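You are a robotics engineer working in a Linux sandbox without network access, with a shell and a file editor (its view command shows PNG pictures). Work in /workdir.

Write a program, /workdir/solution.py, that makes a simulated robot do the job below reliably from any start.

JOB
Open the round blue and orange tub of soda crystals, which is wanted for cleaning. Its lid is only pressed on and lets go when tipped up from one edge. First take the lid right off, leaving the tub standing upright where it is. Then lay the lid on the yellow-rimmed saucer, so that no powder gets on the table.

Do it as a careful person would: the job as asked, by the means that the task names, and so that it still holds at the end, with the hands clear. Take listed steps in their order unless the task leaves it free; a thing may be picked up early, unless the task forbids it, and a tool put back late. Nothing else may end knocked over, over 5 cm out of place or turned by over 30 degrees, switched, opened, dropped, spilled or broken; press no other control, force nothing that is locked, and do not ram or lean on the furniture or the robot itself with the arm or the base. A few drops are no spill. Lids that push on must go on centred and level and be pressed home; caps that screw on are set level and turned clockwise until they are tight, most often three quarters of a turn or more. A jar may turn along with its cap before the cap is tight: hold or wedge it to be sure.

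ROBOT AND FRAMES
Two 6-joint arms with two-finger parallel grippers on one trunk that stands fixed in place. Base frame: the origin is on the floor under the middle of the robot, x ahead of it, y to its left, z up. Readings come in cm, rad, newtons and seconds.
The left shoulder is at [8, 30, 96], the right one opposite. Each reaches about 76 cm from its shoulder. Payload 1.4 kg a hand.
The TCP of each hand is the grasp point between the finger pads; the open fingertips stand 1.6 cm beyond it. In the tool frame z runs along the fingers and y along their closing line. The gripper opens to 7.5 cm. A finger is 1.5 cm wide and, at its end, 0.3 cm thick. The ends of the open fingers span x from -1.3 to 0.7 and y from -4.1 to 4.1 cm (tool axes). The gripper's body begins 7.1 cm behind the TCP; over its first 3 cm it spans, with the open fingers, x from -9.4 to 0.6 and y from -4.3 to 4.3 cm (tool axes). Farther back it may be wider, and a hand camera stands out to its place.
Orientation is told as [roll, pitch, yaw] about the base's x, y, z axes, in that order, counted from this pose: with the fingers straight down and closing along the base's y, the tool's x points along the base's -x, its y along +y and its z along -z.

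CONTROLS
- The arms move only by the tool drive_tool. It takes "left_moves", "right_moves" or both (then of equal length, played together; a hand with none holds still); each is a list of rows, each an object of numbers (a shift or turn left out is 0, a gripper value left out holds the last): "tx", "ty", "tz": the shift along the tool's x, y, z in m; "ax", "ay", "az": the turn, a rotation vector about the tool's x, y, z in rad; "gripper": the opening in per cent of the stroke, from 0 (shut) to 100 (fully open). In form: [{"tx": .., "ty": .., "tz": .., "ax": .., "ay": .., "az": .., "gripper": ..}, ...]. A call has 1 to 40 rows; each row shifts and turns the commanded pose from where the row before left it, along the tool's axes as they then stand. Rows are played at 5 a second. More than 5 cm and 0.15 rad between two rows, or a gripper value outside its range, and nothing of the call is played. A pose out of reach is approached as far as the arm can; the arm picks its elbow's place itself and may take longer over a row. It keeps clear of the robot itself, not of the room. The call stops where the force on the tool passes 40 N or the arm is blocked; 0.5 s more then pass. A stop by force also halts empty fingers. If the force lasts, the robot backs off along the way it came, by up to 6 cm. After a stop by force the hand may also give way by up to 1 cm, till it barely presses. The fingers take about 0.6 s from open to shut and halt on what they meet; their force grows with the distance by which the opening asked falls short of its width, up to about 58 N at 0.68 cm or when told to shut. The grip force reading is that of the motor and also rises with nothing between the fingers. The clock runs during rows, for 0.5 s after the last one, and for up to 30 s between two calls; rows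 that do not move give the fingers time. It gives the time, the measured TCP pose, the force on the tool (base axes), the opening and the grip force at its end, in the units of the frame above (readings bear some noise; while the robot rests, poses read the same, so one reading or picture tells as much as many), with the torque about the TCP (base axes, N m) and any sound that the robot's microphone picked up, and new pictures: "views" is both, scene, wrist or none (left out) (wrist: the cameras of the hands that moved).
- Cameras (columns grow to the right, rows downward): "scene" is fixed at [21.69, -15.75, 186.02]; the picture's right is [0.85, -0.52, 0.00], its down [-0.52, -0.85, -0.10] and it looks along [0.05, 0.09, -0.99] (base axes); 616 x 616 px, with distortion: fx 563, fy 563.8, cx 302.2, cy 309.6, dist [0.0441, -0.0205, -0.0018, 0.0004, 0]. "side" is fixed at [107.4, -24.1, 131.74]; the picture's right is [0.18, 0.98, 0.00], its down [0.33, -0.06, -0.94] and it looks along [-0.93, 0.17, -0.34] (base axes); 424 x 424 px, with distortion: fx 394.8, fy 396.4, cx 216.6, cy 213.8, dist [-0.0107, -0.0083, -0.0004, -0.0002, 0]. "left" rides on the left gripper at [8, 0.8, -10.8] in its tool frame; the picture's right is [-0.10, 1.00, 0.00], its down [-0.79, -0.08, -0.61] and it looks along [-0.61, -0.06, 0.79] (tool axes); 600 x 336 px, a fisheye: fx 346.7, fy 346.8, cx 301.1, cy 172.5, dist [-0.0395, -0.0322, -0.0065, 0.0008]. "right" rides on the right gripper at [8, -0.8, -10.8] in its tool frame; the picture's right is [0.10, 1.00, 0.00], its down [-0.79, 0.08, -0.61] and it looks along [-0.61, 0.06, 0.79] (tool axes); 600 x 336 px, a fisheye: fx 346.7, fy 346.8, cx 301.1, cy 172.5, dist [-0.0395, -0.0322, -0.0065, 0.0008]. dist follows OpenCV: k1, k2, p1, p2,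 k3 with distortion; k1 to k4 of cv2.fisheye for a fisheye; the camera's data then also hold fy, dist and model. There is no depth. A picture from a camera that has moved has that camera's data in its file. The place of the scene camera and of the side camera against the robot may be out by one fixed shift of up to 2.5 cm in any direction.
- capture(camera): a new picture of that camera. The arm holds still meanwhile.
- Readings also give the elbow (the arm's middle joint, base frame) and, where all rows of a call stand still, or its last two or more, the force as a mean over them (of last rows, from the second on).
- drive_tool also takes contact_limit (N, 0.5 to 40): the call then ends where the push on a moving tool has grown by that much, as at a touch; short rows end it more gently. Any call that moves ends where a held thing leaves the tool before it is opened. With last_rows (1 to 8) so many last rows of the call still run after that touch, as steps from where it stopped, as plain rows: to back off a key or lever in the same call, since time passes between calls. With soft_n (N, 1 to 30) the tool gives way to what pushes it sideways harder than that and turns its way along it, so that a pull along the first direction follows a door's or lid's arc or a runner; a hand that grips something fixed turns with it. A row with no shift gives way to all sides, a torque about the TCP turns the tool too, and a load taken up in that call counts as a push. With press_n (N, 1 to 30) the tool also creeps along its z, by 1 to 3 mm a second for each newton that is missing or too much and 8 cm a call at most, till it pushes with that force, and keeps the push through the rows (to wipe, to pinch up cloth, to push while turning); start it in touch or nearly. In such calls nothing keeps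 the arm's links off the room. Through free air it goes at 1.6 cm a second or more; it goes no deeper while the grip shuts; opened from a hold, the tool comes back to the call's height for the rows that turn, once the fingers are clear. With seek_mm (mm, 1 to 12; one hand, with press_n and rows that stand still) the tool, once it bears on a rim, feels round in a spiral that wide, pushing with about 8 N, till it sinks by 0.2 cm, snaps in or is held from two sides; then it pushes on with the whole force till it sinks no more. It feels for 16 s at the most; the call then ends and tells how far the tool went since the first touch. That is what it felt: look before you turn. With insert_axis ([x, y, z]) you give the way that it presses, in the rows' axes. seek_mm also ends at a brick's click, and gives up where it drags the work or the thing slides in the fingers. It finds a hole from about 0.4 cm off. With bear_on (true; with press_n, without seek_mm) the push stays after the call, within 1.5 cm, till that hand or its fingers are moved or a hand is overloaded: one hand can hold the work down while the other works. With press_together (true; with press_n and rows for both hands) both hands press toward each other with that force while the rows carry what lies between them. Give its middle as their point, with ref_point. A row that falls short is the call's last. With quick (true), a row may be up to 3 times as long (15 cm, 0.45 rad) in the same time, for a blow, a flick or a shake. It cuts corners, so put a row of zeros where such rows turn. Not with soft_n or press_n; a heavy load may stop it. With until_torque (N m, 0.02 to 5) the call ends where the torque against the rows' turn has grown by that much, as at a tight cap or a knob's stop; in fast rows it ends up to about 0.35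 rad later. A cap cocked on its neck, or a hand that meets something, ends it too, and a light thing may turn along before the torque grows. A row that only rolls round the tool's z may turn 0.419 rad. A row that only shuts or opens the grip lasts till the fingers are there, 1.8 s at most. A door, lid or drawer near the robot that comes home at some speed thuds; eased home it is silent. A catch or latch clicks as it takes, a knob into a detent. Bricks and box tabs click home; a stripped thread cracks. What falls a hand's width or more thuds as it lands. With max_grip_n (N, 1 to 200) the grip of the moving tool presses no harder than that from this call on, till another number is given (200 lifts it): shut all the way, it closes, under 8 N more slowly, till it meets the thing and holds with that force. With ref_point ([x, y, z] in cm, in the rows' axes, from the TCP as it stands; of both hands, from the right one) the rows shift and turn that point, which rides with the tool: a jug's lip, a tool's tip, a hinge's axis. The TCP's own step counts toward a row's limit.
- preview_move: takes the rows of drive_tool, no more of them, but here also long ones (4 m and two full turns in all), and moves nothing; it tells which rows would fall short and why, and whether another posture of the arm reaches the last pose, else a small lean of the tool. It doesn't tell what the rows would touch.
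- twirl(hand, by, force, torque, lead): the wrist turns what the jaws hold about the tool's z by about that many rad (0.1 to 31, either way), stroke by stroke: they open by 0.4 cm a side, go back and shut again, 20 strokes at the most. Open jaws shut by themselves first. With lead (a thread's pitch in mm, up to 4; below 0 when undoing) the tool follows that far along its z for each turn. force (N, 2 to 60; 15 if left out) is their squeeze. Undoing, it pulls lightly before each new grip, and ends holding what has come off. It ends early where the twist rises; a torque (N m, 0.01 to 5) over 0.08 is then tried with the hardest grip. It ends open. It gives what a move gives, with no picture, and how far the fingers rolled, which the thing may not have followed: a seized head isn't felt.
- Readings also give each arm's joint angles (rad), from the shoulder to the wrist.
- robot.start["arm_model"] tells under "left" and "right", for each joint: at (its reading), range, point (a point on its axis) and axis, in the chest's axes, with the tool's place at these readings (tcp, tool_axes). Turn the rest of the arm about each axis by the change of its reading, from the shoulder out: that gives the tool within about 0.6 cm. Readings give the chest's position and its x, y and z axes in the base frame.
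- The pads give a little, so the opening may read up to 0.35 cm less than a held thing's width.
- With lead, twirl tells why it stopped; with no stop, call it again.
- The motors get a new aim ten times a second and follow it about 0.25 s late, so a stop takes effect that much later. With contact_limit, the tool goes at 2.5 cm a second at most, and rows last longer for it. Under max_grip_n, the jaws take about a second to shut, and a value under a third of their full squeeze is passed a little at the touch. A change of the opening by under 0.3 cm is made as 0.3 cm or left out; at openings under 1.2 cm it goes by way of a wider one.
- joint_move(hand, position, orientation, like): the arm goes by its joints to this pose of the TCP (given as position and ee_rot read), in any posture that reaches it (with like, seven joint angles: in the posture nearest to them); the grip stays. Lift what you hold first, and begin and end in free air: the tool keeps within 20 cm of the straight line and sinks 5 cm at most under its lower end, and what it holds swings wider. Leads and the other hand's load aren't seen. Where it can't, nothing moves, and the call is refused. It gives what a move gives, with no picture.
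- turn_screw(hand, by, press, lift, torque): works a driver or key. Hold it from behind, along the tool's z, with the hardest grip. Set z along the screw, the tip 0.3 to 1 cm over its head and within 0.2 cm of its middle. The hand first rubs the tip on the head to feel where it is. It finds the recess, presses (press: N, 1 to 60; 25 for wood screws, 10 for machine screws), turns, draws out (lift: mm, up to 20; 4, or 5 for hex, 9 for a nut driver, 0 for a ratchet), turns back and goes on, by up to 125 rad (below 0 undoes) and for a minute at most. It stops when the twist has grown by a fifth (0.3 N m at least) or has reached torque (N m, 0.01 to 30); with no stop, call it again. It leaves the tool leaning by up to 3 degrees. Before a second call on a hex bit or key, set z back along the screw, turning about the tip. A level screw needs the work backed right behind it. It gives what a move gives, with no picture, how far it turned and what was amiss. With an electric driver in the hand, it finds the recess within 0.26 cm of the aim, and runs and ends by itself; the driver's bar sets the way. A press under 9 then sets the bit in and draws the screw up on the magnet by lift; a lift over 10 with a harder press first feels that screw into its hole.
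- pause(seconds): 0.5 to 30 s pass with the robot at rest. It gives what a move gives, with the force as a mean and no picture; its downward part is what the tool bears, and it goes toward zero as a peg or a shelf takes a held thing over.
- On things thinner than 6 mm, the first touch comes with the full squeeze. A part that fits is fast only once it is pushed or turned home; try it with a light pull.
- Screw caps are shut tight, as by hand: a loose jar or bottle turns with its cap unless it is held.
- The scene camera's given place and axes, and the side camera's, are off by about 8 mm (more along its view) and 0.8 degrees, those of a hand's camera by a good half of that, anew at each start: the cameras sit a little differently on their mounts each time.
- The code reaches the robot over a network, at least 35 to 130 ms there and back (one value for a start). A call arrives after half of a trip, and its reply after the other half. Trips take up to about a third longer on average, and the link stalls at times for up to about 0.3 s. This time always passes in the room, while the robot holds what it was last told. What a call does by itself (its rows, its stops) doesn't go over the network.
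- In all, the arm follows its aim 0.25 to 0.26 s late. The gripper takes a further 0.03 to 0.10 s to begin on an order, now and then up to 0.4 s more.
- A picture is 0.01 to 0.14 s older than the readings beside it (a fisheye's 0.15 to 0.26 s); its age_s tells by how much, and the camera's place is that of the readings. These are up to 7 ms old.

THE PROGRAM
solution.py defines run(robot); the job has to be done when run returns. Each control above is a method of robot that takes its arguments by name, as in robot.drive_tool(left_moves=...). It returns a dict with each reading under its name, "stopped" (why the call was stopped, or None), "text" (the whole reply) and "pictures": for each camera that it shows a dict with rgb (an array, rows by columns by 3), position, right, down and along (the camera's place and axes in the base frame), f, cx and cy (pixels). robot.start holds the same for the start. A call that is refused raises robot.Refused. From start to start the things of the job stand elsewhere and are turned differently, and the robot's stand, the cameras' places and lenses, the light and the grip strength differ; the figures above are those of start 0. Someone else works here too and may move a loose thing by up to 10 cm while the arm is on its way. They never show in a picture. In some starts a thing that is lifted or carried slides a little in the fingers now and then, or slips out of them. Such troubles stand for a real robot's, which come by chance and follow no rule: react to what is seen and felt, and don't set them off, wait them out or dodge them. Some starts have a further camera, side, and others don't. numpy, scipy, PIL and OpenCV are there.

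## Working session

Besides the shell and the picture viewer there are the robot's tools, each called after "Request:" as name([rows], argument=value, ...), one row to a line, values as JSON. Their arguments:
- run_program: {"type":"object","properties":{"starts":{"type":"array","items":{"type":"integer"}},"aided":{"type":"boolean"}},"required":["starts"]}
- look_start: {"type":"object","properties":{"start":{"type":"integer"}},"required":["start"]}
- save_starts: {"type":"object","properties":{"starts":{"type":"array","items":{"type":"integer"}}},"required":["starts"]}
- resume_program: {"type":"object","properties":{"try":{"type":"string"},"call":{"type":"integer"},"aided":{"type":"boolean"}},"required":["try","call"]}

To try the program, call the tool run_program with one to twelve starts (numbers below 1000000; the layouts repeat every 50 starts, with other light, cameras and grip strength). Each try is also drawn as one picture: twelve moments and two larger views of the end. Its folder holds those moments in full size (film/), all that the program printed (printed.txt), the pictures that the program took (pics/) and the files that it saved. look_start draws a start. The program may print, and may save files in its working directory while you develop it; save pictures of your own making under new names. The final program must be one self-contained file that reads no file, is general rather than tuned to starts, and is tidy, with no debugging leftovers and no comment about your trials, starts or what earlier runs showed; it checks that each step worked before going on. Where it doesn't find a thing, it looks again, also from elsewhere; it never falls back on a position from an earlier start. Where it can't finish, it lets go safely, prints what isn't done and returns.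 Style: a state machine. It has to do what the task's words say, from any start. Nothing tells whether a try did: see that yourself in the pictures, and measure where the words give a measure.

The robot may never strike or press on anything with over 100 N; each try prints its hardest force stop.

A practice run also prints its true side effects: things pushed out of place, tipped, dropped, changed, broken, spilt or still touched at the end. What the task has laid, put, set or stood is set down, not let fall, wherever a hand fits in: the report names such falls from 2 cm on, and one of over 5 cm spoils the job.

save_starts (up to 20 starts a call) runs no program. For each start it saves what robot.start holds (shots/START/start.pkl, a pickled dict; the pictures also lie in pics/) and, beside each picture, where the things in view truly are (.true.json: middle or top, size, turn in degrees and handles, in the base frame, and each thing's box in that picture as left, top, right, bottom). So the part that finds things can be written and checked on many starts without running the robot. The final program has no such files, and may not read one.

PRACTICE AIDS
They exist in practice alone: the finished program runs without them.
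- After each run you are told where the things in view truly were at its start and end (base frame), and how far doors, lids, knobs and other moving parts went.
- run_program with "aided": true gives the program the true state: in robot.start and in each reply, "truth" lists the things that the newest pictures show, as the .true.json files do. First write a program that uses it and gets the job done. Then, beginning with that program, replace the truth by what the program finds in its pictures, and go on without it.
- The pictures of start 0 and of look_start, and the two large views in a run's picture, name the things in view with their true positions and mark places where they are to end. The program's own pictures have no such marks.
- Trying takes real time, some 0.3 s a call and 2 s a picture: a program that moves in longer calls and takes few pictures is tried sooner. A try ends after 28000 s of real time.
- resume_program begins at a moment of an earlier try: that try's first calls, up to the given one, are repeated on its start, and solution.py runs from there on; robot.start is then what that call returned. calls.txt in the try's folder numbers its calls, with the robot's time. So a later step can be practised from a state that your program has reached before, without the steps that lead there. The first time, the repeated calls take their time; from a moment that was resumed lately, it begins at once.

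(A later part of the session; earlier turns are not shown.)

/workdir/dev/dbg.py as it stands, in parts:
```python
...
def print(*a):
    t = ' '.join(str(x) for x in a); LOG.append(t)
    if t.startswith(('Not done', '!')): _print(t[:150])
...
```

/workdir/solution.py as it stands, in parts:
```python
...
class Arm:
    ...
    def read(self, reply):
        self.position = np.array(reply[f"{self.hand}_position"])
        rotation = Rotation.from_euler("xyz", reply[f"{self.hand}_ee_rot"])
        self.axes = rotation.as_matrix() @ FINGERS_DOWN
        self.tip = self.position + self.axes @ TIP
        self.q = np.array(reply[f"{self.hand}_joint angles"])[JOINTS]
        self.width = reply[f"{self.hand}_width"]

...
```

View /workdir/runs/075_start5020/film.png

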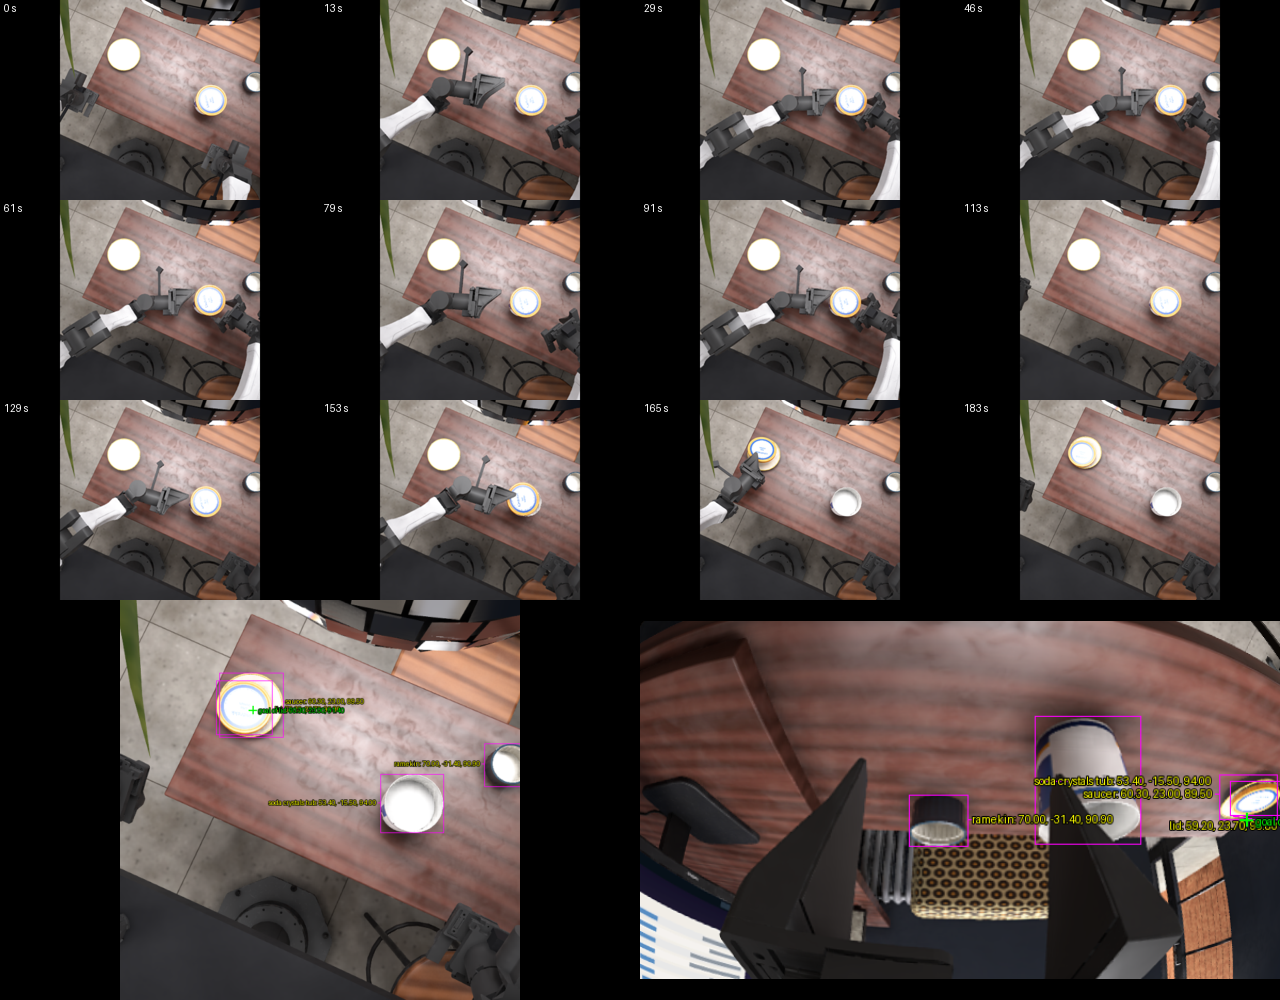

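Request:
run_program(starts=[5024,5025,5026,5027,5028,5029,5030,5031,5032,5033,5034,5035])

```text
start 5024: the program ran to its end; ended at 125 s after 81 calls; force stops 0; side effects: none; picture: runs/076_start5024/film.png
truly, at the start (base frame, cm): soda crystals tub middle [38.2, -17.1, 94.0], turned 178.0 degrees; lid middle [38.2, -17.1, 99.2], turned 178.0 degrees; saucer middle [52.4, 11.8, 89.5], turned -11.0 degrees; ramekin middle [58.2, -42.0, 90.9], turned -90.0 degrees; monitor power button middle [40.8, -81.6, 103.6], slid to -0.0 (shut 0.0, open 0.2); round stool seat middle [9.0, -56.0, 64.3], turned to -0.0 degrees (shut -1350.0, open 4050.0)
truly, at the end (base frame, cm): soda crystals tub middle [38.5, -17.7, 94.0], turned 173.0 degrees; lid middle [51.5, 11.8, 90.7], turned -90.0 degrees; saucer middle [52.8, 12.0, 89.5], turned -9.0 degrees; ramekin middle [58.2, -42.0, 90.9], turned -90.0 degrees
truly, parts that move: monitor power button slides from 0 (shut) to 2 (open) mm: -0 at the start, -0 to -0 on the way, -0 at the end; round stool seat turns from -1350 (shut) to 4050 (open) degrees: -0 at the start, -0 to -0 on the way, -0 at the end

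start 5025: the program ran to its end; ended at 133 s after 104 calls; force stops 0; side effects: none; picture: runs/076_start5025/film.png
truly, at the start (base frame, cm): soda crystals tub middle [59.9, -7.1, 94.0], turned -91.0 degrees; lid middle [59.9, -7.1, 99.2], turned -91.0 degrees; saucer middle [62.6, 14.6, 89.5], turned -48.0 degrees; ramekin middle [65.0, -35.0, 90.9], turned -90.0 degrees; round stool seat middle [9.0, -61.0, 64.3], turned to -0.0 degrees (shut -1350.0, open 4050.0)
truly, at the end (base frame, cm): soda crystals tub middle [61.2, -7.3, 94.0], turned -95.0 degrees; lid middle [62.0, 15.0, 90.8], turned -33.0 degrees; saucer middle [63.3, 14.5, 89.5], turned -47.0 degrees; ramekin middle [65.0, -35.0, 90.9], turned -90.0 degrees
truly, parts that move: round stool seat turns from -1350 (shut) to 4050 (open) degrees: -0 at the start, -0 to -0 on the way, -0 at the end

start 5026: the program ran to its end; ended at 119 s after 85 calls; force stops 0; side effects: none; picture: runs/076_start5026/film.png
truly, at the start (base frame, cm): soda crystals tub middle [62.7, -20.2, 94.0], turned 173.0 degrees; lid middle [62.7, -20.2, 99.2], turned 173.0 degrees; saucer middle [54.2, 10.3, 89.5], turned 72.0 degrees; round stool seat middle [14.0, -41.0, 64.3], turned to -0.0 degrees (shut -1350.0, open 4050.0); ramekin middle [70.0, -35.9, 90.9], turned -90.0 degrees
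truly, at the end (base frame, cm): soda crystals tub middle [63.8, -20.6, 94.0], turned 167.0 degrees; lid middle [53.1, 9.9, 90.8], turned -153.0 degrees; saucer middle [54.5, 10.3, 89.5], turned 71.0 degrees; monitor power button middle [45.8, -66.6, 103.6], slid to -0.0 (shut 0.0, open 0.2); ramekin middle [70.0, -35.9, 90.9], turned -90.0 degrees
truly, parts that move: round stool seat turns from -1350 (shut) to 4050 (open) degrees: -0 at the start, -0 to -0 on the way, -0 at the end; monitor power button slides from 0 (shut) to 2 (open) mm: -0 at the start, -0 to -0 on the way, -0 at the end

start 5027: the program ran to its end; ended at 110 s after 79 calls; force stops 0; side effects: none; picture: runs/076_start5027/film.png
truly, at the start (base frame, cm): soda crystals tub middle [54.1, -11.2, 94.0], turned -32.0 degrees; lid middle [54.1, -11.2, 99.2], turned -32.0 degrees; saucer middle [68.3, 6.6, 89.5], turned 87.0 degrees; monitor power button middle [40.8, -81.6, 103.6], slid to -0.0 (shut 0.0, open 0.2); round stool seat middle [9.0, -56.0, 64.3], turned to -0.0 degrees (shut -1350.0, open 4050.0)
truly, at the end (base frame, cm): soda crystals tub middle [54.5, -11.8, 94.0], turned -35.0 degrees; lid middle [66.8, 7.5, 90.7], turned -6.0 degrees; saucer middle [68.0, 6.8, 89.5], turned 87.0 degrees; ramekin middle [69.5, -42.0, 90.9], turned -90.0 degrees
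truly, parts that move: monitor power button slides from 0 (shut) to 2 (open) mm: -0 at the start, -0 to -0 on the way, -0 at the end; round stool seat turns from -1350 (shut) to 4050 (open) degrees: -0 at the start, -0 to -0 on the way, -0 at the end

start 5028: the program ran to its end; ended at 109 s after 76 calls; force stops 0; side effects: none; picture: runs/076_start5028/film.png
truly, at the start (base frame, cm): soda crystals tub middle [43.9, -15.5, 94.0], turned -158.0 degrees; lid middle [43.9, -15.5, 99.2], turned -158.0 degrees; saucer middle [38.9, 5.6, 89.5], turned 161.0 degrees; monitor power button middle [40.8, -81.6, 103.6], slid to -0.0 (shut 0.0, open 0.2); round stool seat middle [9.0, -56.0, 64.3], turned to -0.0 degrees (shut -1350.0, open 4050.0); ramekin middle [65.0, -47.2, 90.9], turned -90.0 degrees
truly, at the end (base frame, cm): soda crystals tub middle [44.4, -15.3, 94.0], turned -158.0 degrees; lid middle [38.7, 5.4, 90.7], turned -161.0 degrees; saucer middle [39.5, 6.4, 89.5], turned 162.0 degrees; monitor power button middle [40.8, -81.6, 103.6], slid to -0.0 (shut 0.0, open 0.2); ramekin middle [65.0, -47.2, 90.9], turned -90.0 degrees
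truly, parts that move: monitor power button slides from 0 (shut) to 2 (open) mm: -0 at the start, -0 to -0 on the way, -0 at the end; round stool seat turns from -1350 (shut) to 4050 (open) degrees: -0 at the start, -0 to -0 on the way, -0 at the end

start 5029: the program ran to its end; ended at 116 s after 84 calls; force stops 0; side effects: none; picture: runs/076_start5029/film.png
truly, at the start (base frame, cm): soda crystals tub middle [57.7, -20.5, 94.0], turned -35.0 degrees; lid middle [57.7, -20.5, 99.2], turned -35.0 degrees; saucer middle [68.7, 8.8, 89.5], turned -167.0 degrees; ramekin middle [70.0, -35.7, 90.9], turned -90.0 degrees; round stool seat middle [14.0, -61.0, 64.3], turned to -0.0 degrees (shut -1350.0, open 4050.0)
truly, at the end (base frame, cm): soda crystals tub middle [58.0, -21.1, 94.0], turned -36.0 degrees; lid middle [67.8, 9.0, 90.7], turned 26.0 degrees; saucer middle [68.9, 8.7, 89.5], turned -168.0 degrees; ramekin middle [70.0, -35.7, 90.9], turned -90.0 degrees
truly, parts that move: round stool seat turns from -1350 (shut) to 4050 (open) degrees: -0 at the start, -0 to -0 on the way, -0 at the end

start 5030: the program ran to its end; ended at 110 s after 81 calls; force stops 0; side effects: none; picture: runs/076_start5030/film.png
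truly, at the start (base frame, cm): soda crystals tub middle [38.3, -19.8, 94.0], turned -169.0 degrees; lid middle [38.3, -19.8, 99.2], turned -169.0 degrees; saucer middle [46.1, 6.4, 89.5], turned 75.0 degrees; ramekin middle [53.7, -42.0, 90.9], turned -90.0 degrees; monitor power button middle [40.8, -81.6, 103.6], slid to -0.0 (shut 0.0, open 0.2); round stool seat middle [9.0, -56.0, 64.3], turned to -0.0 degrees (shut -1350.0, open 4050.0)
truly, at the end (base frame, cm): soda crystals tub middle [38.6, -20.4, 94.0], turned -171.0 degrees; lid middle [45.5, 7.3, 90.8], turned -138.0 degrees; saucer middle [46.2, 6.0, 89.5], turned 76.0 degrees; ramekin middle [53.7, -42.0, 90.9], turned -90.0 degrees; monitor power button middle [40.8, -81.6, 103.6], slid to -0.0 (shut 0.0, open 0.2)
truly, parts that move: monitor power button slides from 0 (shut) to 2 (open) mm: -0 at the start, -0 to -0 on the way, -0 at the end; round stool seat turns from -1350 (shut) to 4050 (open) degrees: -0 at the start, -0 to -0 on the way, -0 at the end

start 5031: the program ran to its end; ended at 123 s after 81 calls; force stops 0; side effects: none; picture: runs/076_start5031/film.png
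truly, at the start (base frame, cm): soda crystals tub middle [66.2, -12.2, 94.0], turned -33.0 degrees; lid middle [66.2, -12.2, 99.2], turned -33.0 degrees; saucer middle [46.9, 16.2, 89.5], turned 89.0 degrees; ramekin middle [65.0, -39.9, 90.9], turned -90.0 degrees; monitor power button middle [40.8, -86.6, 103.6], slid to -0.0 (shut 0.0, open 0.2); round stool seat middle [9.0, -61.0, 64.3], turned to -0.0 degrees (shut -1350.0, open 4050.0)
truly, at the end (base frame, cm): soda crystals tub middle [66.9, -12.6, 94.0], turned -36.0 degrees; lid middle [45.9, 16.1, 90.7], turned 74.0 degrees; saucer middle [46.5, 15.0, 89.5], turned 93.0 degrees; ramekin middle [65.0, -39.9, 90.9], turned -90.0 degrees; monitor power button middle [40.8, -86.6, 103.6], slid to -0.0 (shut 0.0, open 0.2)
truly, parts that move: monitor power button slides from 0 (shut) to 2 (open) mm: -0 at the start, -0 to -0 on the way, -0 at the end; round stool seat turns from -1350 (shut) to 4050 (open) degrees: -0 at the start, -0 to -0 on the way, -0 at the end

start 5032: the program ran to its end; ended at 115 s after 78 calls; force stops 0; side effects: none; picture: runs/076_start5032/film.png
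truly, at the start (base frame, cm): soda crystals tub middle [53.7, -12.9, 94.0], turned 88.0 degrees; lid middle [53.7, -12.9, 99.2], turned 88.0 degrees; saucer middle [62.3, 16.2, 89.5], turned 80.0 degrees; round stool seat middle [14.0, -41.0, 64.3], turned to -0.0 degrees (shut -1350.0, open 4050.0); ramekin middle [70.0, -35.5, 90.9], turned -90.0 degrees
truly, at the end (base frame, cm): soda crystals tub middle [54.2, -13.5, 94.0], turned 85.0 degrees; lid middle [61.9, 16.5, 90.8], turned 148.0 degrees; saucer middle [63.2, 16.0, 89.5], turned 80.0 degrees; monitor power button middle [45.8, -66.6, 103.6], slid to -0.0 (shut 0.0, open 0.2); ramekin middle [70.0, -35.5, 90.9], turned -90.0 degrees
truly, parts that move: round stool seat turns from -1350 (shut) to 4050 (open) degrees: -0 at the start, -0 to -0 on the way, -0 at the end; monitor power button slides from 0 (shut) to 2 (open) mm: -0 at the start, -0 to -0 on the way, -0 at the end

start 5033: the program ran to its end; ended at 112 s after 76 calls; force stops 0; side effects: none; picture: runs/076_start5033/film.png
truly, at the start (base frame, cm): soda crystals tub middle [40.3, -11.7, 94.0], turned 162.0 degrees; lid middle [40.3, -11.7, 99.2], turned 162.0 degrees; saucer middle [38.7, 10.9, 89.5], turned 66.0 degrees; ramekin middle [52.1, -42.0, 90.9], turned -90.0 degrees; monitor power button middle [40.8, -81.6, 103.6], slid to -0.0 (shut 0.0, open 0.2); round stool seat middle [9.0, -56.0, 64.3], turned to -0.0 degrees (shut -1350.0, open 4050.0)
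truly, at the end (base frame, cm): soda crystals tub middle [40.8, -11.2, 94.0], turned 161.0 degrees; lid middle [38.2, 10.5, 90.8], turned 146.0 degrees; saucer middle [39.3, 11.3, 89.5], turned 65.0 degrees; ramekin middle [52.1, -42.0, 90.9], turned -90.0 degrees; monitor power button middle [40.8, -81.6, 103.6], slid to -0.0 (shut 0.0, open 0.2)
truly, parts that move: monitor power button slides from 0 (shut) to 2 (open) mm: -0 at the start, -0 to -0 on the way, -0 at the end; round stool seat turns from -1350 (shut) to 4050 (open) degrees: -0 at the start, -0 to -0 on the way, -0 at the end

start 5034: the program ran to its end; ended at 137 s after 108 calls; force stops 0; side effects: none; picture: runs/076_start5034/film.png
truly, at the start (base frame, cm): soda crystals tub middle [49.8, 5.4, 94.0], turned -89.0 degrees; lid middle [49.8, 5.4, 99.2], turned -89.0 degrees; saucer middle [52.9, 21.9, 89.5], turned -1.0 degrees; round stool seat middle [14.0, -56.0, 64.3], turned to -0.0 degrees (shut -1350.0, open 4050.0); ramekin middle [70.0, -29.8, 90.9], turned -90.0 degrees
truly, at the end (base frame, cm): soda crystals tub middle [50.6, 4.2, 94.0], turned -95.0 degrees; lid middle [51.8, 22.1, 90.7], turned -74.0 degrees; saucer middle [53.0, 21.5, 89.5], turned -3.0 degrees; ramekin middle [70.0, -29.8, 90.9], turned -90.0 degrees
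truly, parts that move: round stool seat turns from -1350 (shut) to 4050 (open) degrees: -0 at the start, -0 to -0 on the way, -0 at the end

start 5035: the program ran to its end; ended at 112 s after 80 calls; force stops 0; side effects: none; picture: runs/076_start5035/film.png
truly, at the start (base frame, cm): soda crystals tub middle [39.4, -16.4, 94.0], turned 106.0 degrees; lid middle [39.4, -16.4, 99.2], turned 106.0 degrees; saucer middle [41.8, 15.5, 89.5], turned -106.0 degrees; ramekin middle [52.5, -47.0, 90.9], turned -90.0 degrees; monitor power button middle [40.8, -86.6, 103.6], slid to -0.0 (shut 0.0, open 0.2); round stool seat middle [9.0, -61.0, 64.3], turned to -0.0 degrees (shut -1350.0, open 4050.0)
truly, at the end (base frame, cm): soda crystals tub middle [39.6, -16.9, 94.0], turned 103.0 degrees; lid middle [41.2, 16.2, 90.8], turned 125.0 degrees; saucer middle [41.9, 15.1, 89.5], turned -109.0 degrees; ramekin middle [52.5, -47.0, 90.9], turned -90.0 degrees; monitor power button middle [40.8, -86.6, 103.6], slid to -0.0 (shut 0.0, open 0.2)
truly, parts that move: monitor power button slides from 0 (shut) to 2 (open) mm: -0 at the start, -0 to -0 on the way, -0 at the end; round stool seat turns from -1350 (shut) to 4050 (open) degrees: -0 at the start, -0 to -0 on the way, -0 at the end
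```

Request:
run_program(starts=[5036,5037,5038,5039,5040,5041,5042,5043,5044,5045,5046,5047])

```text
start 5036: the program ran to its end; ended at 114 s after 84 calls; force stops 0; side effects: none; picture: runs/077_start5036/film.png
truly, at the start (base frame, cm): soda crystals tub middle [44.3, -4.5, 94.0], turned 118.0 degrees; lid middle [44.3, -4.5, 99.2], turned 118.0 degrees; saucer middle [63.8, 20.4, 89.5], turned -132.0 degrees; round stool seat middle [14.0, -51.0, 64.3], turned to -0.0 degrees (shut -1350.0, open 4050.0); ramekin middle [70.0, -28.9, 90.9], turned -90.0 degrees
truly, at the end (base frame, cm): soda crystals tub middle [44.4, -4.8, 94.0], turned 113.0 degrees; lid middle [63.2, 21.7, 90.7], turned 152.0 degrees; saucer middle [63.8, 20.6, 89.5], turned -131.0 degrees; ramekin middle [70.0, -28.9, 90.9], turned -90.0 degrees
truly, parts that move: round stool seat turns from -1350 (shut) to 4050 (open) degrees: -0 at the start, -0 to -0 on the way, -0 at the end

start 5037: the program ran to its end; ended at 178 s after 148 calls; force stops 0; side effects: none; picture: runs/077_start5037/film.png
truly, at the start (base frame, cm): soda crystals tub middle [52.9, -12.7, 94.0], turned 117.0 degrees; lid middle [52.9, -12.7, 99.2], turned 117.0 degrees; saucer middle [49.4, 16.0, 89.5], turned -175.0 degrees; monitor power button middle [40.8, -81.6, 103.6], slid to -0.0 (shut 0.0, open 0.2); round stool seat middle [9.0, -56.0, 64.3], turned to -0.0 degrees (shut -1350.0, open 4050.0)
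truly, at the end (base frame, cm): soda crystals tub middle [51.9, -12.1, 94.0], turned 112.0 degrees; lid middle [49.1, 16.6, 90.7], turned 135.0 degrees; saucer middle [49.8, 15.5, 89.5], turned -174.0 degrees; ramekin middle [65.0, -29.7, 90.9], turned -90.0 degrees
truly, parts that move: monitor power button slides from 0 (shut) to 2 (open) mm: -0 at the start, -0 to -0 on the way, -0 at the end; round stool seat turns from -1350 (shut) to 4050 (open) degrees: -0 at the start, -0 to -0 on the way, -0 at the end

start 5038: the program ran to its end; ended at 111 s after 76 calls; force stops 0; side effects: none; picture: runs/077_start5038/film.png
truly, at the start (base frame, cm): soda crystals tub middle [47.9, -6.5, 94.0], turned 89.0 degrees; lid middle [47.9, -6.5, 99.2], turned 89.0 degrees; saucer middle [62.9, 13.4, 89.5], turned -60.0 degrees; round stool seat middle [19.0, -46.0, 64.3], turned to -0.0 degrees (shut -1350.0, open 4050.0)
truly, at the end (base frame, cm): soda crystals tub middle [48.5, -7.0, 94.0], turned 84.0 degrees; lid middle [61.7, 13.6, 90.8], turned 112.0 degrees; saucer middle [63.0, 13.2, 89.5], turned -60.0 degrees
truly, parts that move: round stool seat turns from -1350 (shut) to 4050 (open) degrees: -0 at the start, -0 to -0 on the way, -0 at the end

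start 5039: the program ran to its end; ended at 114 s after 80 calls; force stops 0; side effects: none; picture: runs/077_start5039/film.png
truly, at the start (base frame, cm): soda crystals tub middle [66.6, -5.6, 94.0], turned -22.0 degrees; lid middle [66.6, -5.6, 99.2], turned -22.0 degrees; saucer middle [42.1, 8.5, 89.5], turned 72.0 degrees; ramekin middle [70.0, -36.7, 90.9], turned -90.0 degrees; round stool seat middle [14.0, -61.0, 64.3], turned to -0.0 degrees (shut -1350.0, open 4050.0)
truly, at the end (base frame, cm): soda crystals tub middle [67.4, -5.5, 94.0], turned -26.0 degrees; lid middle [42.1, 7.2, 90.8], turned 67.0 degrees; saucer middle [42.1, 8.6, 89.5], turned 74.0 degrees; ramekin middle [70.0, -36.7, 90.9], turned -90.0 degrees
truly, parts that move: round stool seat turns from -1350 (shut) to 4050 (open) degrees: -0 at the start, -0 to -0 on the way, -0 at the end

start 5040: the program ran to its end; ended at 109 s after 78 calls; force stops 0; side effects: none; picture: runs/077_start5040/film.png
truly, at the start (base frame, cm): soda crystals tub middle [63.9, -18.1, 94.0], turned 113.0 degrees; lid middle [63.9, -18.1, 99.2], turned 113.0 degrees; saucer middle [53.3, 10.3, 89.5], turned 133.0 degrees; ramekin middle [70.0, -35.9, 90.9], turned -90.0 degrees; round stool seat middle [14.0, -61.0, 64.3], turned to -0.0 degrees (shut -1350.0, open 4050.0)
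truly, at the end (base frame, cm): soda crystals tub middle [64.7, -18.6, 94.0], turned 111.0 degrees; lid middle [51.9, 10.0, 90.7], turned 134.0 degrees; saucer middle [53.1, 10.3, 89.5], turned 134.0 degrees; ramekin middle [70.0, -35.9, 90.9], turned -90.0 degrees
truly, parts that move: round stool seat turns from -1350 (shut) to 4050 (open) degrees: -0 at the start, -0 to -0 on the way, -0 at the end

start 5041: the program ran to its end; ended at 112 s after 78 calls; force stops 0; side effects: none; picture: runs/077_start5041/film.png
truly, at the start (base frame, cm): soda crystals tub middle [61.8, -19.0, 94.0], turned -107.0 degrees; lid middle [61.8, -19.0, 99.2], turned -107.0 degrees; saucer middle [63.7, 19.0, 89.5], turned 140.0 degrees; round stool seat middle [34.0, -51.0, 64.3], turned to -0.0 degrees (shut -1350.0, open 4050.0); ramekin middle [79.3, -37.0, 90.9], turned -90.0 degrees
truly, at the end (base frame, cm): soda crystals tub middle [62.6, -19.7, 94.0], turned -109.0 degrees; lid middle [65.5, 18.4, 90.8], turned -48.0 degrees; saucer middle [64.5, 18.9, 89.5], turned 140.0 degrees
truly, parts that move: round stool seat turns from -1350 (shut) to 4050 (open) degrees: -0 at the start, -0 to -0 on the way, -0 at the end

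start 5042: the program ran to its end; ended at 114 s after 82 calls; force stops 0; side effects: none; picture: runs/077_start5042/film.png
truly, at the start (base frame, cm): soda crystals tub middle [64.3, 5.6, 94.0], turned -107.0 degrees; lid middle [64.3, 5.6, 99.2], turned -107.0 degrees; saucer middle [54.6, -13.0, 89.5], turned 44.0 degrees; patterned cushion middle [45.0, 51.8, 81.5]; backed stool seat middle [51.6, 45.3, 68.7], turned to -0.0 degrees (shut -1350.0, open 4050.0); ramekin middle [80.9, 24.3, 90.9], turned 45.0 degrees
truly, at the end (base frame, cm): soda crystals tub middle [64.8, 5.5, 94.0], turned -108.0 degrees; lid middle [53.1, -12.8, 90.8], turned -67.0 degrees; saucer middle [54.5, -12.9, 89.5], turned 45.0 degrees; patterned cushion middle [45.0, 51.8, 81.5]
truly, parts that move: backed stool seat turns from -1350 (shut) to 4050 (open) degrees: -0 at the start, -0 to -0 on the way, -0 at the end

start 5043: the program ran to its end; ended at 117 s after 80 calls; force stops 0; side effects: none; picture: runs/077_start5043/film.png
truly, at the start (base frame, cm): soda crystals tub middle [61.3, -11.7, 94.0], turned -177.0 degrees; lid middle [61.3, -11.7, 99.2], turned -177.0 degrees; saucer middle [59.5, 18.2, 89.5], turned 81.0 degrees; monitor power button middle [40.8, -81.6, 103.6], slid to -0.0 (shut 0.0, open 0.2); round stool seat middle [9.0, -56.0, 64.3], turned to -0.0 degrees (shut -1350.0, open 4050.0)
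truly, at the end (base frame, cm): soda crystals tub middle [61.9, -12.2, 94.0], turned -178.0 degrees; lid middle [58.5, 18.7, 90.7], turned -151.0 degrees; saucer middle [59.5, 17.9, 89.5], turned 80.0 degrees
truly, parts that move: monitor power button slides from 0 (shut) to 2 (open) mm: -0 at the start, -0 to -0 on the way, -0 at the end; round stool seat turns from -1350 (shut) to 4050 (open) degrees: -0 at the start, -0 to -0 on the way, -0 at the end

start 5044: the program ran to its end; ended at 111 s after 79 calls; force stops 0; side effects: none; picture: runs/077_start5044/film.png
truly, at the start (base frame, cm): soda crystals tub middle [51.2, -18.7, 94.0], turned -117.0 degrees; lid middle [51.2, -18.7, 99.2], turned -117.0 degrees; saucer middle [41.9, 8.8, 89.5], turned -59.0 degrees; monitor power button middle [40.8, -76.6, 103.6], slid to -0.0 (shut 0.0, open 0.2); round stool seat middle [9.0, -51.0, 64.3], turned to -0.0 degrees (shut -1350.0, open 4050.0); ramekin middle [65.0, -41.3, 90.9], turned -90.0 degrees
truly, at the end (base frame, cm): soda crystals tub middle [52.2, -18.5, 94.0], turned -115.0 degrees; lid middle [41.0, 8.2, 90.7], turned -78.0 degrees; saucer middle [41.8, 9.3, 89.5], turned -61.0 degrees; monitor power button middle [40.8, -76.6, 103.6], slid to -0.0 (shut 0.0, open 0.2); ramekin middle [65.0, -41.3, 90.9], turned -90.0 degrees
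truly, parts that move: monitor power button slides from 0 (shut) to 2 (open) mm: -0 at the start, -0 to -0 on the way, -0 at the end; round stool seat turns from -1350 (shut) to 4050 (open) degrees: -0 at the start, -0 to -0 on the way, -0 at the end

start 5045: the program ran to its end; ended at 113 s after 83 calls; force stops 0; side effects: none; picture: runs/077_start5045/film.png
truly, at the start (base frame, cm): soda crystals tub middle [57.3, -15.4, 94.0], turned -79.0 degrees; lid middle [57.3, -15.4, 99.2], turned -79.0 degrees; saucer middle [41.5, -6.9, 89.5], turned -179.0 degrees; ramekin middle [60.1, -47.0, 90.9], turned -90.0 degrees; round stool seat middle [14.0, -61.0, 64.3], turned to -0.0 degrees (shut -1350.0, open 4050.0)
truly, at the end (base frame, cm): soda crystals tub middle [57.7, -16.0, 94.0], turned -83.0 degrees; lid middle [40.9, -5.8, 90.7], turned -91.0 degrees; saucer middle [41.3, -7.1, 89.5], turned 178.0 degrees; ramekin middle [60.1, -47.0, 90.9], turned -90.0 degrees
truly, parts that move: round stool seat turns from -1350 (shut) to 4050 (open) degrees: -0 at the start, -0 to -0 on the way, -0 at the end

start 5046: the program ran to its end; ended at 118 s after 79 calls; force stops 0; side effects: none; picture: runs/077_start5046/film.png
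truly, at the start (base frame, cm): soda crystals tub middle [63.2, -12.0, 94.0], turned 133.0 degrees; lid middle [63.2, -12.0, 99.2], turned 133.0 degrees; saucer middle [40.6, 16.3, 89.5], turned -59.0 degrees; monitor power button middle [40.8, -81.6, 103.6], slid to -0.0 (shut 0.0, open 0.2); round stool seat middle [9.0, -56.0, 64.3], turned to -0.0 degrees (shut -1350.0, open 4050.0)
truly, at the end (base frame, cm): soda crystals tub middle [64.0, -12.3, 94.0], turned 129.0 degrees; lid middle [40.2, 15.2, 90.8], turned -139.0 degrees; saucer middle [40.6, 16.5, 89.5], turned -59.0 degrees; monitor power button middle [40.8, -81.6, 103.6], slid to -0.0 (shut 0.0, open 0.2); ramekin middle [65.0, -32.8, 90.9], turned -90.0 degrees
truly, parts that move: monitor power button slides from 0 (shut) to 2 (open) mm: -0 at the start, -0 to -0 on the way, -0 at the end; round stool seat turns from -1350 (shut) to 4050 (open) degrees: -0 at the start, -0 to -0 on the way, -0 at the end

start 5047: the program ran to its end; ended at 110 s after 79 calls; force stops 0; side effects: none; picture: runs/077_start5047/film.png
truly, at the start (base frame, cm): soda crystals tub middle [46.2, -31.3, 94.0], turned -146.0 degrees; lid middle [46.2, -31.3, 99.2], turned -146.0 degrees; saucer middle [51.9, -0.9, 89.5], turned 76.0 degrees; round stool seat middle [14.0, -61.0, 64.3], turned to -0.0 degrees (shut -1350.0, open 4050.0); monitor power button middle [45.8, -86.6, 103.6], slid to -0.0 (shut 0.0, open 0.2); round stool screw middle [14.0, -61.0, 47.5], slid to -0.0 (shut -3.0, open 9.0)
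truly, at the end (base frame, cm): soda crystals tub middle [46.6, -32.1, 94.0], turned -148.0 degrees; lid middle [53.3, -2.3, 90.8], turned -92.0 degrees; saucer middle [52.5, -1.3, 89.5], turned 77.0 degrees; round stool seat middle [14.0, -61.0, 64.3], turned to -0.0 degrees (shut -1350.0, open 4050.0)
truly, parts that move: round stool seat turns from -1350 (shut) to 4050 (open) degrees: -0 at the start, -0 to -0 on the way, -0 at the end; monitor power button slides from 0 (shut) to 2 (open) mm: -0 at the start, -0 to -0 on the way, -0 at the end; round stool screw slides from -30 (shut) to 90 (open) mm: -0 at the start, -0 to -0 on the way, -0 at the end
```

Request:
run_program(starts=[5048,5049,5050,5051,5052,5053,5054,5055,5056,5057,5058,5059])

```text
start 5048: the program ran to its end; ended at 111 s after 80 calls; force stops 0; side effects: none; picture: runs/078_start5048/film.png
truly, at the start (base frame, cm): soda crystals tub middle [53.4, -1.4, 94.0], turned -127.0 degrees; lid middle [53.4, -1.4, 99.2], turned -127.0 degrees; saucer middle [58.5, 23.5, 89.5], turned 48.0 degrees; monitor power button middle [40.8, -76.6, 103.6], slid to -0.0 (shut 0.0, open 0.2); round stool seat middle [9.0, -51.0, 64.3], turned to -0.0 degrees (shut -1350.0, open 4050.0)
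truly, at the end (base frame, cm): soda crystals tub middle [53.9, -2.0, 94.0], turned -129.0 degrees; lid middle [57.5, 24.0, 90.8], turned -98.0 degrees; saucer middle [58.6, 23.3, 89.5], turned 48.0 degrees; ramekin middle [65.0, -26.8, 90.9], turned -90.0 degrees
truly, parts that move: monitor power button slides from 0 (shut) to 2 (open) mm: -0 at the start, -0 to -0 on the way, -0 at the end; round stool seat turns from -1350 (shut) to 4050 (open) degrees: -0 at the start, -0 to -0 on the way, -0 at the end

start 5049: the program ran to its end; ended at 116 s after 82 calls; force stops 0; side effects: none; picture: runs/078_start5049/film.png
truly, at the start (base frame, cm): soda crystals tub middle [49.4, -6.8, 94.0], turned -162.0 degrees; lid middle [49.4, -6.8, 99.2], turned -162.0 degrees; saucer middle [54.5, 16.7, 89.5], turned -82.0 degrees; round stool seat middle [19.0, -46.0, 64.3], turned to -0.0 degrees (shut -1350.0, open 4050.0); ramekin middle [68.1, -32.0, 90.9], turned -90.0 degrees
truly, at the end (base frame, cm): soda crystals tub middle [49.9, -7.1, 94.0], turned -166.0 degrees; lid middle [53.5, 17.0, 90.8], turned -147.0 degrees; saucer middle [54.6, 16.4, 89.5], turned -84.0 degrees; ramekin middle [68.1, -32.0, 90.9], turned -90.0 degrees
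truly, parts that move: round stool seat turns from -1350 (shut) to 4050 (open) degrees: -0 at the start, -0 to -0 on the way, -0 at the end

start 5050: the program ran to its end; ended at 126 s after 84 calls; force stops 0; side effects: none; picture: runs/078_start5050/film.png
truly, at the start (base frame, cm): soda crystals tub middle [42.8, -0.7, 94.0], turned -33.0 degrees; lid middle [42.8, -0.7, 99.2], turned -33.0 degrees; saucer middle [39.6, 17.7, 89.5], turned 117.0 degrees; monitor power button middle [40.8, -76.6, 103.6], slid to -0.0 (shut 0.0, open 0.2); round stool seat middle [9.0, -51.0, 64.3], turned to -0.0 degrees (shut -1350.0, open 4050.0); ramekin middle [65.0, -31.8, 90.9], turned -90.0 degrees
truly, at the end (base frame, cm): soda crystals tub middle [43.2, -0.4, 94.0], turned -32.0 degrees; lid middle [38.9, 17.2, 90.7], turned -69.0 degrees; saucer middle [39.9, 17.9, 89.5], turned 114.0 degrees; monitor power button middle [40.8, -76.6, 103.6], slid to -0.0 (shut 0.0, open 0.2); ramekin middle [65.0, -31.8, 90.9], turned -90.0 degrees
truly, parts that move: monitor power button slides from 0 (shut) to 2 (open) mm: -0 at the start, -0 to -0 on the way, -0 at the end; round stool seat turns from -1350 (shut) to 4050 (open) degrees: -0 at the start, -0 to -0 on the way, -0 at the end

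start 5051: the program ran to its end; ended at 121 s after 82 calls; force stops 0; side effects: none; picture: runs/078_start5051/film.png
truly, at the start (base frame, cm): soda crystals tub middle [47.8, -18.1, 94.0], turned 87.0 degrees; lid middle [47.8, -18.1, 99.2], turned 87.0 degrees; saucer middle [40.7, 16.2, 89.5], turned 47.0 degrees; ramekin middle [53.0, -42.0, 90.9], turned -90.0 degrees; monitor power button middle [40.8, -81.6, 103.6], slid to -0.0 (shut 0.0, open 0.2); round stool seat middle [9.0, -56.0, 64.3], turned to -0.0 degrees (shut -1350.0, open 4050.0)
truly, at the end (base frame, cm): soda crystals tub middle [48.8, -17.8, 94.0], turned 85.0 degrees; lid middle [40.2, 15.1, 90.7], turned 132.0 degrees; saucer middle [40.6, 16.3, 89.5], turned 47.0 degrees; ramekin middle [53.0, -42.0, 90.9], turned -90.0 degrees; monitor power button middle [40.8, -81.6, 103.6], slid to -0.0 (shut 0.0, open 0.2)
truly, parts that move: monitor power button slides from 0 (shut) to 2 (open) mm: -0 at the start, -0 to -0 on the way, -0 at the end; round stool seat turns from -1350 (shut) to 4050 (open) degrees: -0 at the start, -0 to -0 on the way, -0 at the end

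start 5052: the program ran to its end; ended at 267 s after 202 calls; force stops 0; side effects: none; picture: runs/078_start5052/film.png
truly, at the start (base frame, cm): soda crystals tub middle [67.5, -23.2, 94.0], turned -27.0 degrees; lid middle [67.5, -23.2, 99.2], turned -27.0 degrees; saucer middle [58.6, -0.1, 89.5], turned 140.0 degrees; round stool seat middle [14.0, -61.0, 64.3], turned to -0.0 degrees (shut -1350.0, open 4050.0)
truly, at the end (base frame, cm): soda crystals tub middle [66.8, -22.3, 94.0], turned -27.0 degrees; lid middle [57.7, 0.5, 90.7], turned -24.0 degrees; saucer middle [58.7, -0.2, 89.5], turned 137.0 degrees
truly, parts that move: round stool seat turns from -1350 (shut) to 4050 (open) degrees: -0 at the start, -0 to -0 on the way, -0 at the end

start 5053: the program ran to its end; ended at 142 s after 105 calls; force stops 0; side effects: none; picture: runs/078_start5053/film.png
truly, at the start (base frame, cm): soda crystals tub middle [68.9, -20.8, 94.0], turned -126.0 degrees; lid middle [68.9, -20.8, 99.2], turned -126.0 degrees; saucer middle [64.4, -1.7, 89.5], turned -156.0 degrees; round stool seat middle [14.0, -61.0, 64.3], turned to -0.0 degrees (shut -1350.0, open 4050.0)
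truly, at the end (base frame, cm): soda crystals tub middle [68.5, -20.4, 94.0], turned -121.0 degrees; lid middle [63.5, -1.0, 90.7], turned -118.0 degrees; saucer middle [64.4, -1.7, 89.5], turned -155.0 degrees
truly, parts that move: round stool seat turns from -1350 (shut) to 4050 (open) degrees: -0 at the start, -0 to -0 on the way, -0 at the end

start 5054: the program ran to its end; ended at 111 s after 82 calls; force stops 0; side effects: none; picture: runs/078_start5054/film.png
truly, at the start (base frame, cm): soda crystals tub middle [36.4, -20.1, 94.0], turned 156.0 degrees; lid middle [36.4, -20.1, 99.2], turned 156.0 degrees; saucer middle [44.0, -3.9, 89.5], turned -93.0 degrees; ramekin middle [53.8, -42.0, 90.9], turned -90.0 degrees; monitor power button middle [40.8, -81.6, 103.6], slid to -0.0 (shut 0.0, open 0.2); round stool seat middle [9.0, -56.0, 64.3], turned to -0.0 degrees (shut -1350.0, open 4050.0)
truly, at the end (base frame, cm): soda crystals tub middle [36.5, -20.9, 94.0], turned 152.0 degrees; lid middle [42.9, -3.1, 90.8], turned 162.0 degrees; saucer middle [43.8, -4.0, 89.5], turned -98.0 degrees; ramekin middle [53.8, -42.0, 90.9], turned -90.0 degrees
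truly, parts that move: monitor power button slides from 0 (shut) to 2 (open) mm: -0 at the start, -0 to -0 on the way, -0 at the end; round stool seat turns from -1350 (shut) to 4050 (open) degrees: -0 at the start, -0 to -0 on the way, -0 at the end

start 5055: the program ran to its end; ended at 124 s after 84 calls; force stops 0; side effects: none; picture: runs/078_start5055/film.png
truly, at the start (base frame, cm): soda crystals tub middle [46.1, -21.7, 94.0], turned -121.0 degrees; lid middle [46.1, -21.7, 99.2], turned -121.0 degrees; saucer middle [53.1, 19.9, 89.5], turned 148.0 degrees; monitor power button middle [40.8, -76.6, 103.6], slid to -0.0 (shut 0.0, open 0.2); ramekin middle [57.7, -37.0, 90.9], turned -90.0 degrees; round stool seat middle [9.0, -51.0, 64.3], turned to -0.0 degrees (shut -1350.0, open 4050.0)
truly, at the end (base frame, cm): soda crystals tub middle [46.5, -22.1, 94.0], turned -124.0 degrees; lid middle [51.8, 19.7, 90.8], turned -19.0 degrees; saucer middle [53.3, 20.1, 89.5], turned 147.0 degrees; monitor power button middle [40.8, -76.6, 103.6], slid to -0.0 (shut 0.0, open 0.2); ramekin middle [57.7, -37.0, 90.9], turned -90.0 degrees
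truly, parts that move: monitor power button slides from 0 (shut) to 2 (open) mm: -0 at the start, -0 to -0 on the way, -0 at the end; round stool seat turns from -1350 (shut) to 4050 (open) degrees: -0 at the start, -0 to -0 on the way, -0 at the end

start 5056: the program ran to its end; ended at 140 s after 102 calls; force stops 0; side effects: none; picture: runs/078_start5056/film.png
truly, at the start (base frame, cm): soda crystals tub middle [67.5, 12.7, 94.0], turned 80.0 degrees; lid middle [67.5, 12.7, 99.2], turned 80.0 degrees; saucer middle [67.7, -16.4, 89.5], turned 178.0 degrees; patterned cushion middle [45.0, 51.8, 81.5]; backed stool seat middle [51.6, 45.3, 68.7], turned to -0.0 degrees (shut -1350.0, open 4050.0)
truly, at the end (base frame, cm): soda crystals tub middle [66.7, 12.5, 94.0], turned 82.0 degrees; lid middle [67.2, -17.6, 90.7], turned 131.0 degrees; saucer middle [67.8, -16.4, 89.5], turned 180.0 degrees; patterned cushion middle [45.0, 51.8, 81.5]
truly, parts that move: backed stool seat turns from -1350 (shut) to 4050 (open) degrees: -0 at the start, -0 to -0 on the way, -0 at the end

start 5057: the program ran to its end; ended at 119 s after 79 calls; force stops 0; side effects: none; picture: runs/078_start5057/film.png
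truly, at the start (base frame, cm): soda crystals tub middle [51.2, -11.1, 94.0], turned 83.0 degrees; lid middle [51.2, -11.1, 99.2], turned 83.0 degrees; saucer middle [48.0, 12.2, 89.5], turned -131.0 degrees; ramekin middle [66.3, -42.0, 90.9], turned -90.0 degrees; round stool seat middle [14.0, -56.0, 64.3], turned to -0.0 degrees (shut -1350.0, open 4050.0)
truly, at the end (base frame, cm): soda crystals tub middle [52.0, -10.9, 94.0], turned 83.0 degrees; lid middle [46.9, 11.6, 90.7], turned 45.0 degrees; saucer middle [48.1, 12.2, 89.5], turned -131.0 degrees; ramekin middle [66.3, -42.0, 90.9], turned -90.0 degrees
truly, parts that move: round stool seat turns from -1350 (shut) to 4050 (open) degrees: -0 at the start, -0 to -0 on the way, -0 at the end

start 5058: the program ran to its end; ended at 114 s after 77 calls; force stops 0; side effects: none; picture: runs/078_start5058/film.png
truly, at the start (base frame, cm): soda crystals tub middle [52.5, -17.9, 94.0], turned -50.0 degrees; lid middle [52.5, -17.9, 99.2], turned -50.0 degrees; saucer middle [38.8, 21.9, 89.5], turned -80.0 degrees; monitor power button middle [40.8, -76.6, 103.6], slid to -0.0 (shut 0.0, open 0.2); round stool seat middle [9.0, -51.0, 64.3], turned to -0.0 degrees (shut -1350.0, open 4050.0)
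truly, at the end (base frame, cm): soda crystals tub middle [53.4, -17.6, 94.0], turned -52.0 degrees; lid middle [38.4, 21.3, 90.8], turned -27.0 degrees; saucer middle [39.3, 22.6, 89.5], turned -80.0 degrees; monitor power button middle [40.8, -76.6, 103.6], slid to -0.0 (shut 0.0, open 0.2); ramekin middle [65.0, -32.8, 90.9], turned -90.0 degrees
truly, parts that move: monitor power button slides from 0 (shut) to 2 (open) mm: -0 at the start, -0 to -0 on the way, -0 at the end; round stool seat turns from -1350 (shut) to 4050 (open) degrees: -0 at the start, -0 to -0 on the way, -0 at the end

start 5059: the program ran to its end; ended at 107 s after 78 calls; force stops 0; side effects: none; picture: runs/078_start5059/film.png
truly, at the start (base frame, cm): soda crystals tub middle [53.3, -12.0, 94.0], turned 154.0 degrees; lid middle [53.3, -12.0, 99.2], turned 154.0 degrees; saucer middle [41.7, 7.6, 89.5], turned -49.0 degrees; monitor power button middle [40.8, -81.6, 103.6], slid to -0.0 (shut 0.0, open 0.2); ramekin middle [65.0, -45.7, 90.9], turned -90.0 degrees; round stool seat middle [9.0, -56.0, 64.3], turned to -0.0 degrees (shut -1350.0, open 4050.0)
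truly, at the end (base frame, cm): soda crystals tub middle [53.9, -11.7, 94.0], turned 154.0 degrees; lid middle [41.2, 6.8, 90.7], turned -173.0 degrees; saucer middle [41.7, 7.9, 89.5], turned -48.0 degrees; monitor power button middle [40.8, -81.6, 103.6], slid to -0.0 (shut 0.0, open 0.2); ramekin middle [65.0, -45.7, 90.9], turned -90.0 degrees
truly, parts that move: monitor power button slides from 0 (shut) to 2 (open) mm: -0 at the start, -0 to -0 on the way, -0 at the end; round stool seat turns from -1350 (shut) to 4050 (open) degrees: -0 at the start, -0 to -0 on the way, -0 at the end
```

```bash
cd /workdir
python3 - <<'E'
import glob,cv2,numpy as np,re
ims=[]
for d in sorted(glob.glob('runs/07[5-8]_start*')):
    im=cv2.imread(sorted(glob.glob(d+'/film/*.png'))[-1]); im=cv2.resize(im,(210,210),interpolation=cv2.INTER_AREA)
    cv2.putText(im,d[-4:],(3,14),0,0.5,(0,255,0),1); ims.append(im)
    L=[l.split() for l in open(d+'/calls.txt') if l.strip()]
    s=''.join(l[3][0] for l in L); p=open(d+'/printed.txt').read().strip()
    if len(L)>90 or p: print(d[-4:],len(L),'parks',s.count('jj'),repr(p),s)
cv2.imwrite('v/ends.png',np.vstack([np.hstack(ims[k:k+8]) for k in range(0,48,8)]))
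E
cmp solution.py final_v19.py && echo same; for d in runs/07[5-8]_start*; do cmp -s $d/solution.py solution.py || echo differs $d; done
grep -nE "open\(|pickle|truth|print\(|import " solution.py
python3 - <<'E'
import ast,re
src=open('/workdir/solution.py').read(); t=ast.parse(src)
names=set()
for n in ast.walk(t):
    if isinstance(n,(ast.FunctionDef,ast.ClassDef)): names.add(n.name)
    elif isinstance(n,ast.Name) and isinstance(n.ctx,ast.Store): names.add(n.id)
    elif isinstance(n,ast.Attribute) and isinstance(n.ctx,ast.Store): names.add(n.attr)
    elif isinstance(n,ast.alias): names.add(n.asname or n.name)
print('used once:',[n for n in names if len(re.findall(r'\b'+n+r'\b',src))<2])
E
```

```text
5020 145 parks 4 '' djjcdccdccdcdcddddddddcdcdcdddcdcddddddddddcdcdcdddcdcddddddddddddccdccdcddccddddddddddddcdcdddddjjcdcdcdccddddcddcddddcddddddcdcddcdcdddddjjcdjj
5021 159 parks 4 '' djjcdccdccdcdcdcdddddddddddddccdccdcddcddddddddddddcdcdcddddddcddddccdcddddddddddddccdccdcdcdddddddddcdcddddddjjcdcdcdccddddcddcddddcddddddcddcddcdcdddddjjcdjj
5025 104 parks 4 '' djjcdccdccdcdcdcdddddddcdcdcdddddddcdcddcdddddddddcdcdddddjjcdcdcdccddddcddcddddcddddddcdcddcdddddjjcdjj
5034 108 parks 4 '' djjcdccdccdcdcdddddddddddcdcdcddddcdcdcddddddddddddddcdcdcdddddjjcdcdcdccddddcdcddddcddddddcdcddcdddddjjcdjj
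5037 148 parks 4 '' djjcdccdccdcdcddddddddcdcdcddddddcdcddddddddddcdcdcddddddcdcdddddddddddccdccdcddcdddddddddddddcdcdddddjjcdcdcdccddddcddcddddcddddddcdcddcdddddjjcdjj
5052 202 parks 6 '' djjcdccdccdcdcddddddddddddccdccdcdcdddddddddddddddjjcdccdccdcdccdddddddddddccdccdcdcdcdddddddcdcdcdddddddddjjcdccdccdcdccdcdddddddddddcdcdddddddddjjcdcdcdccdddddddcddcddddcdddddddddcdddcddcdcdddddjjcdjj
5053 105 parks 4 '' djjcdccdccdcdccdddddddddddddccdccdcdcdcddddddcdcdddddddjjcdcdcdccddddcddcddddcddddddcdcddddcdcdddddjjcdjj
5056 102 parks 4 '' djjcdccdccdcddcdddddddddddddddccdccdcdcdddddddcdcddddddjjcdcdcdccddddcddcddddcddddddcdcdddcdddddjjcdjj
same
12:from collections import namedtuple
13:from contextlib import suppress
14:from dataclasses import dataclass, replace
16:import cv2
17:import numpy as np
18:from scipy.ndimage import map_coordinates
19:from scipy.optimize import least_squares
20:from scipy.spatial.transform import Rotation
771:            print(f"The {arm.hand} arm's aim stays uncertain: {refusal}")
1542:        print(f"Not done: {undone} on the saucer ({job.setbacks[-1]}).")
used once: ['run']
```

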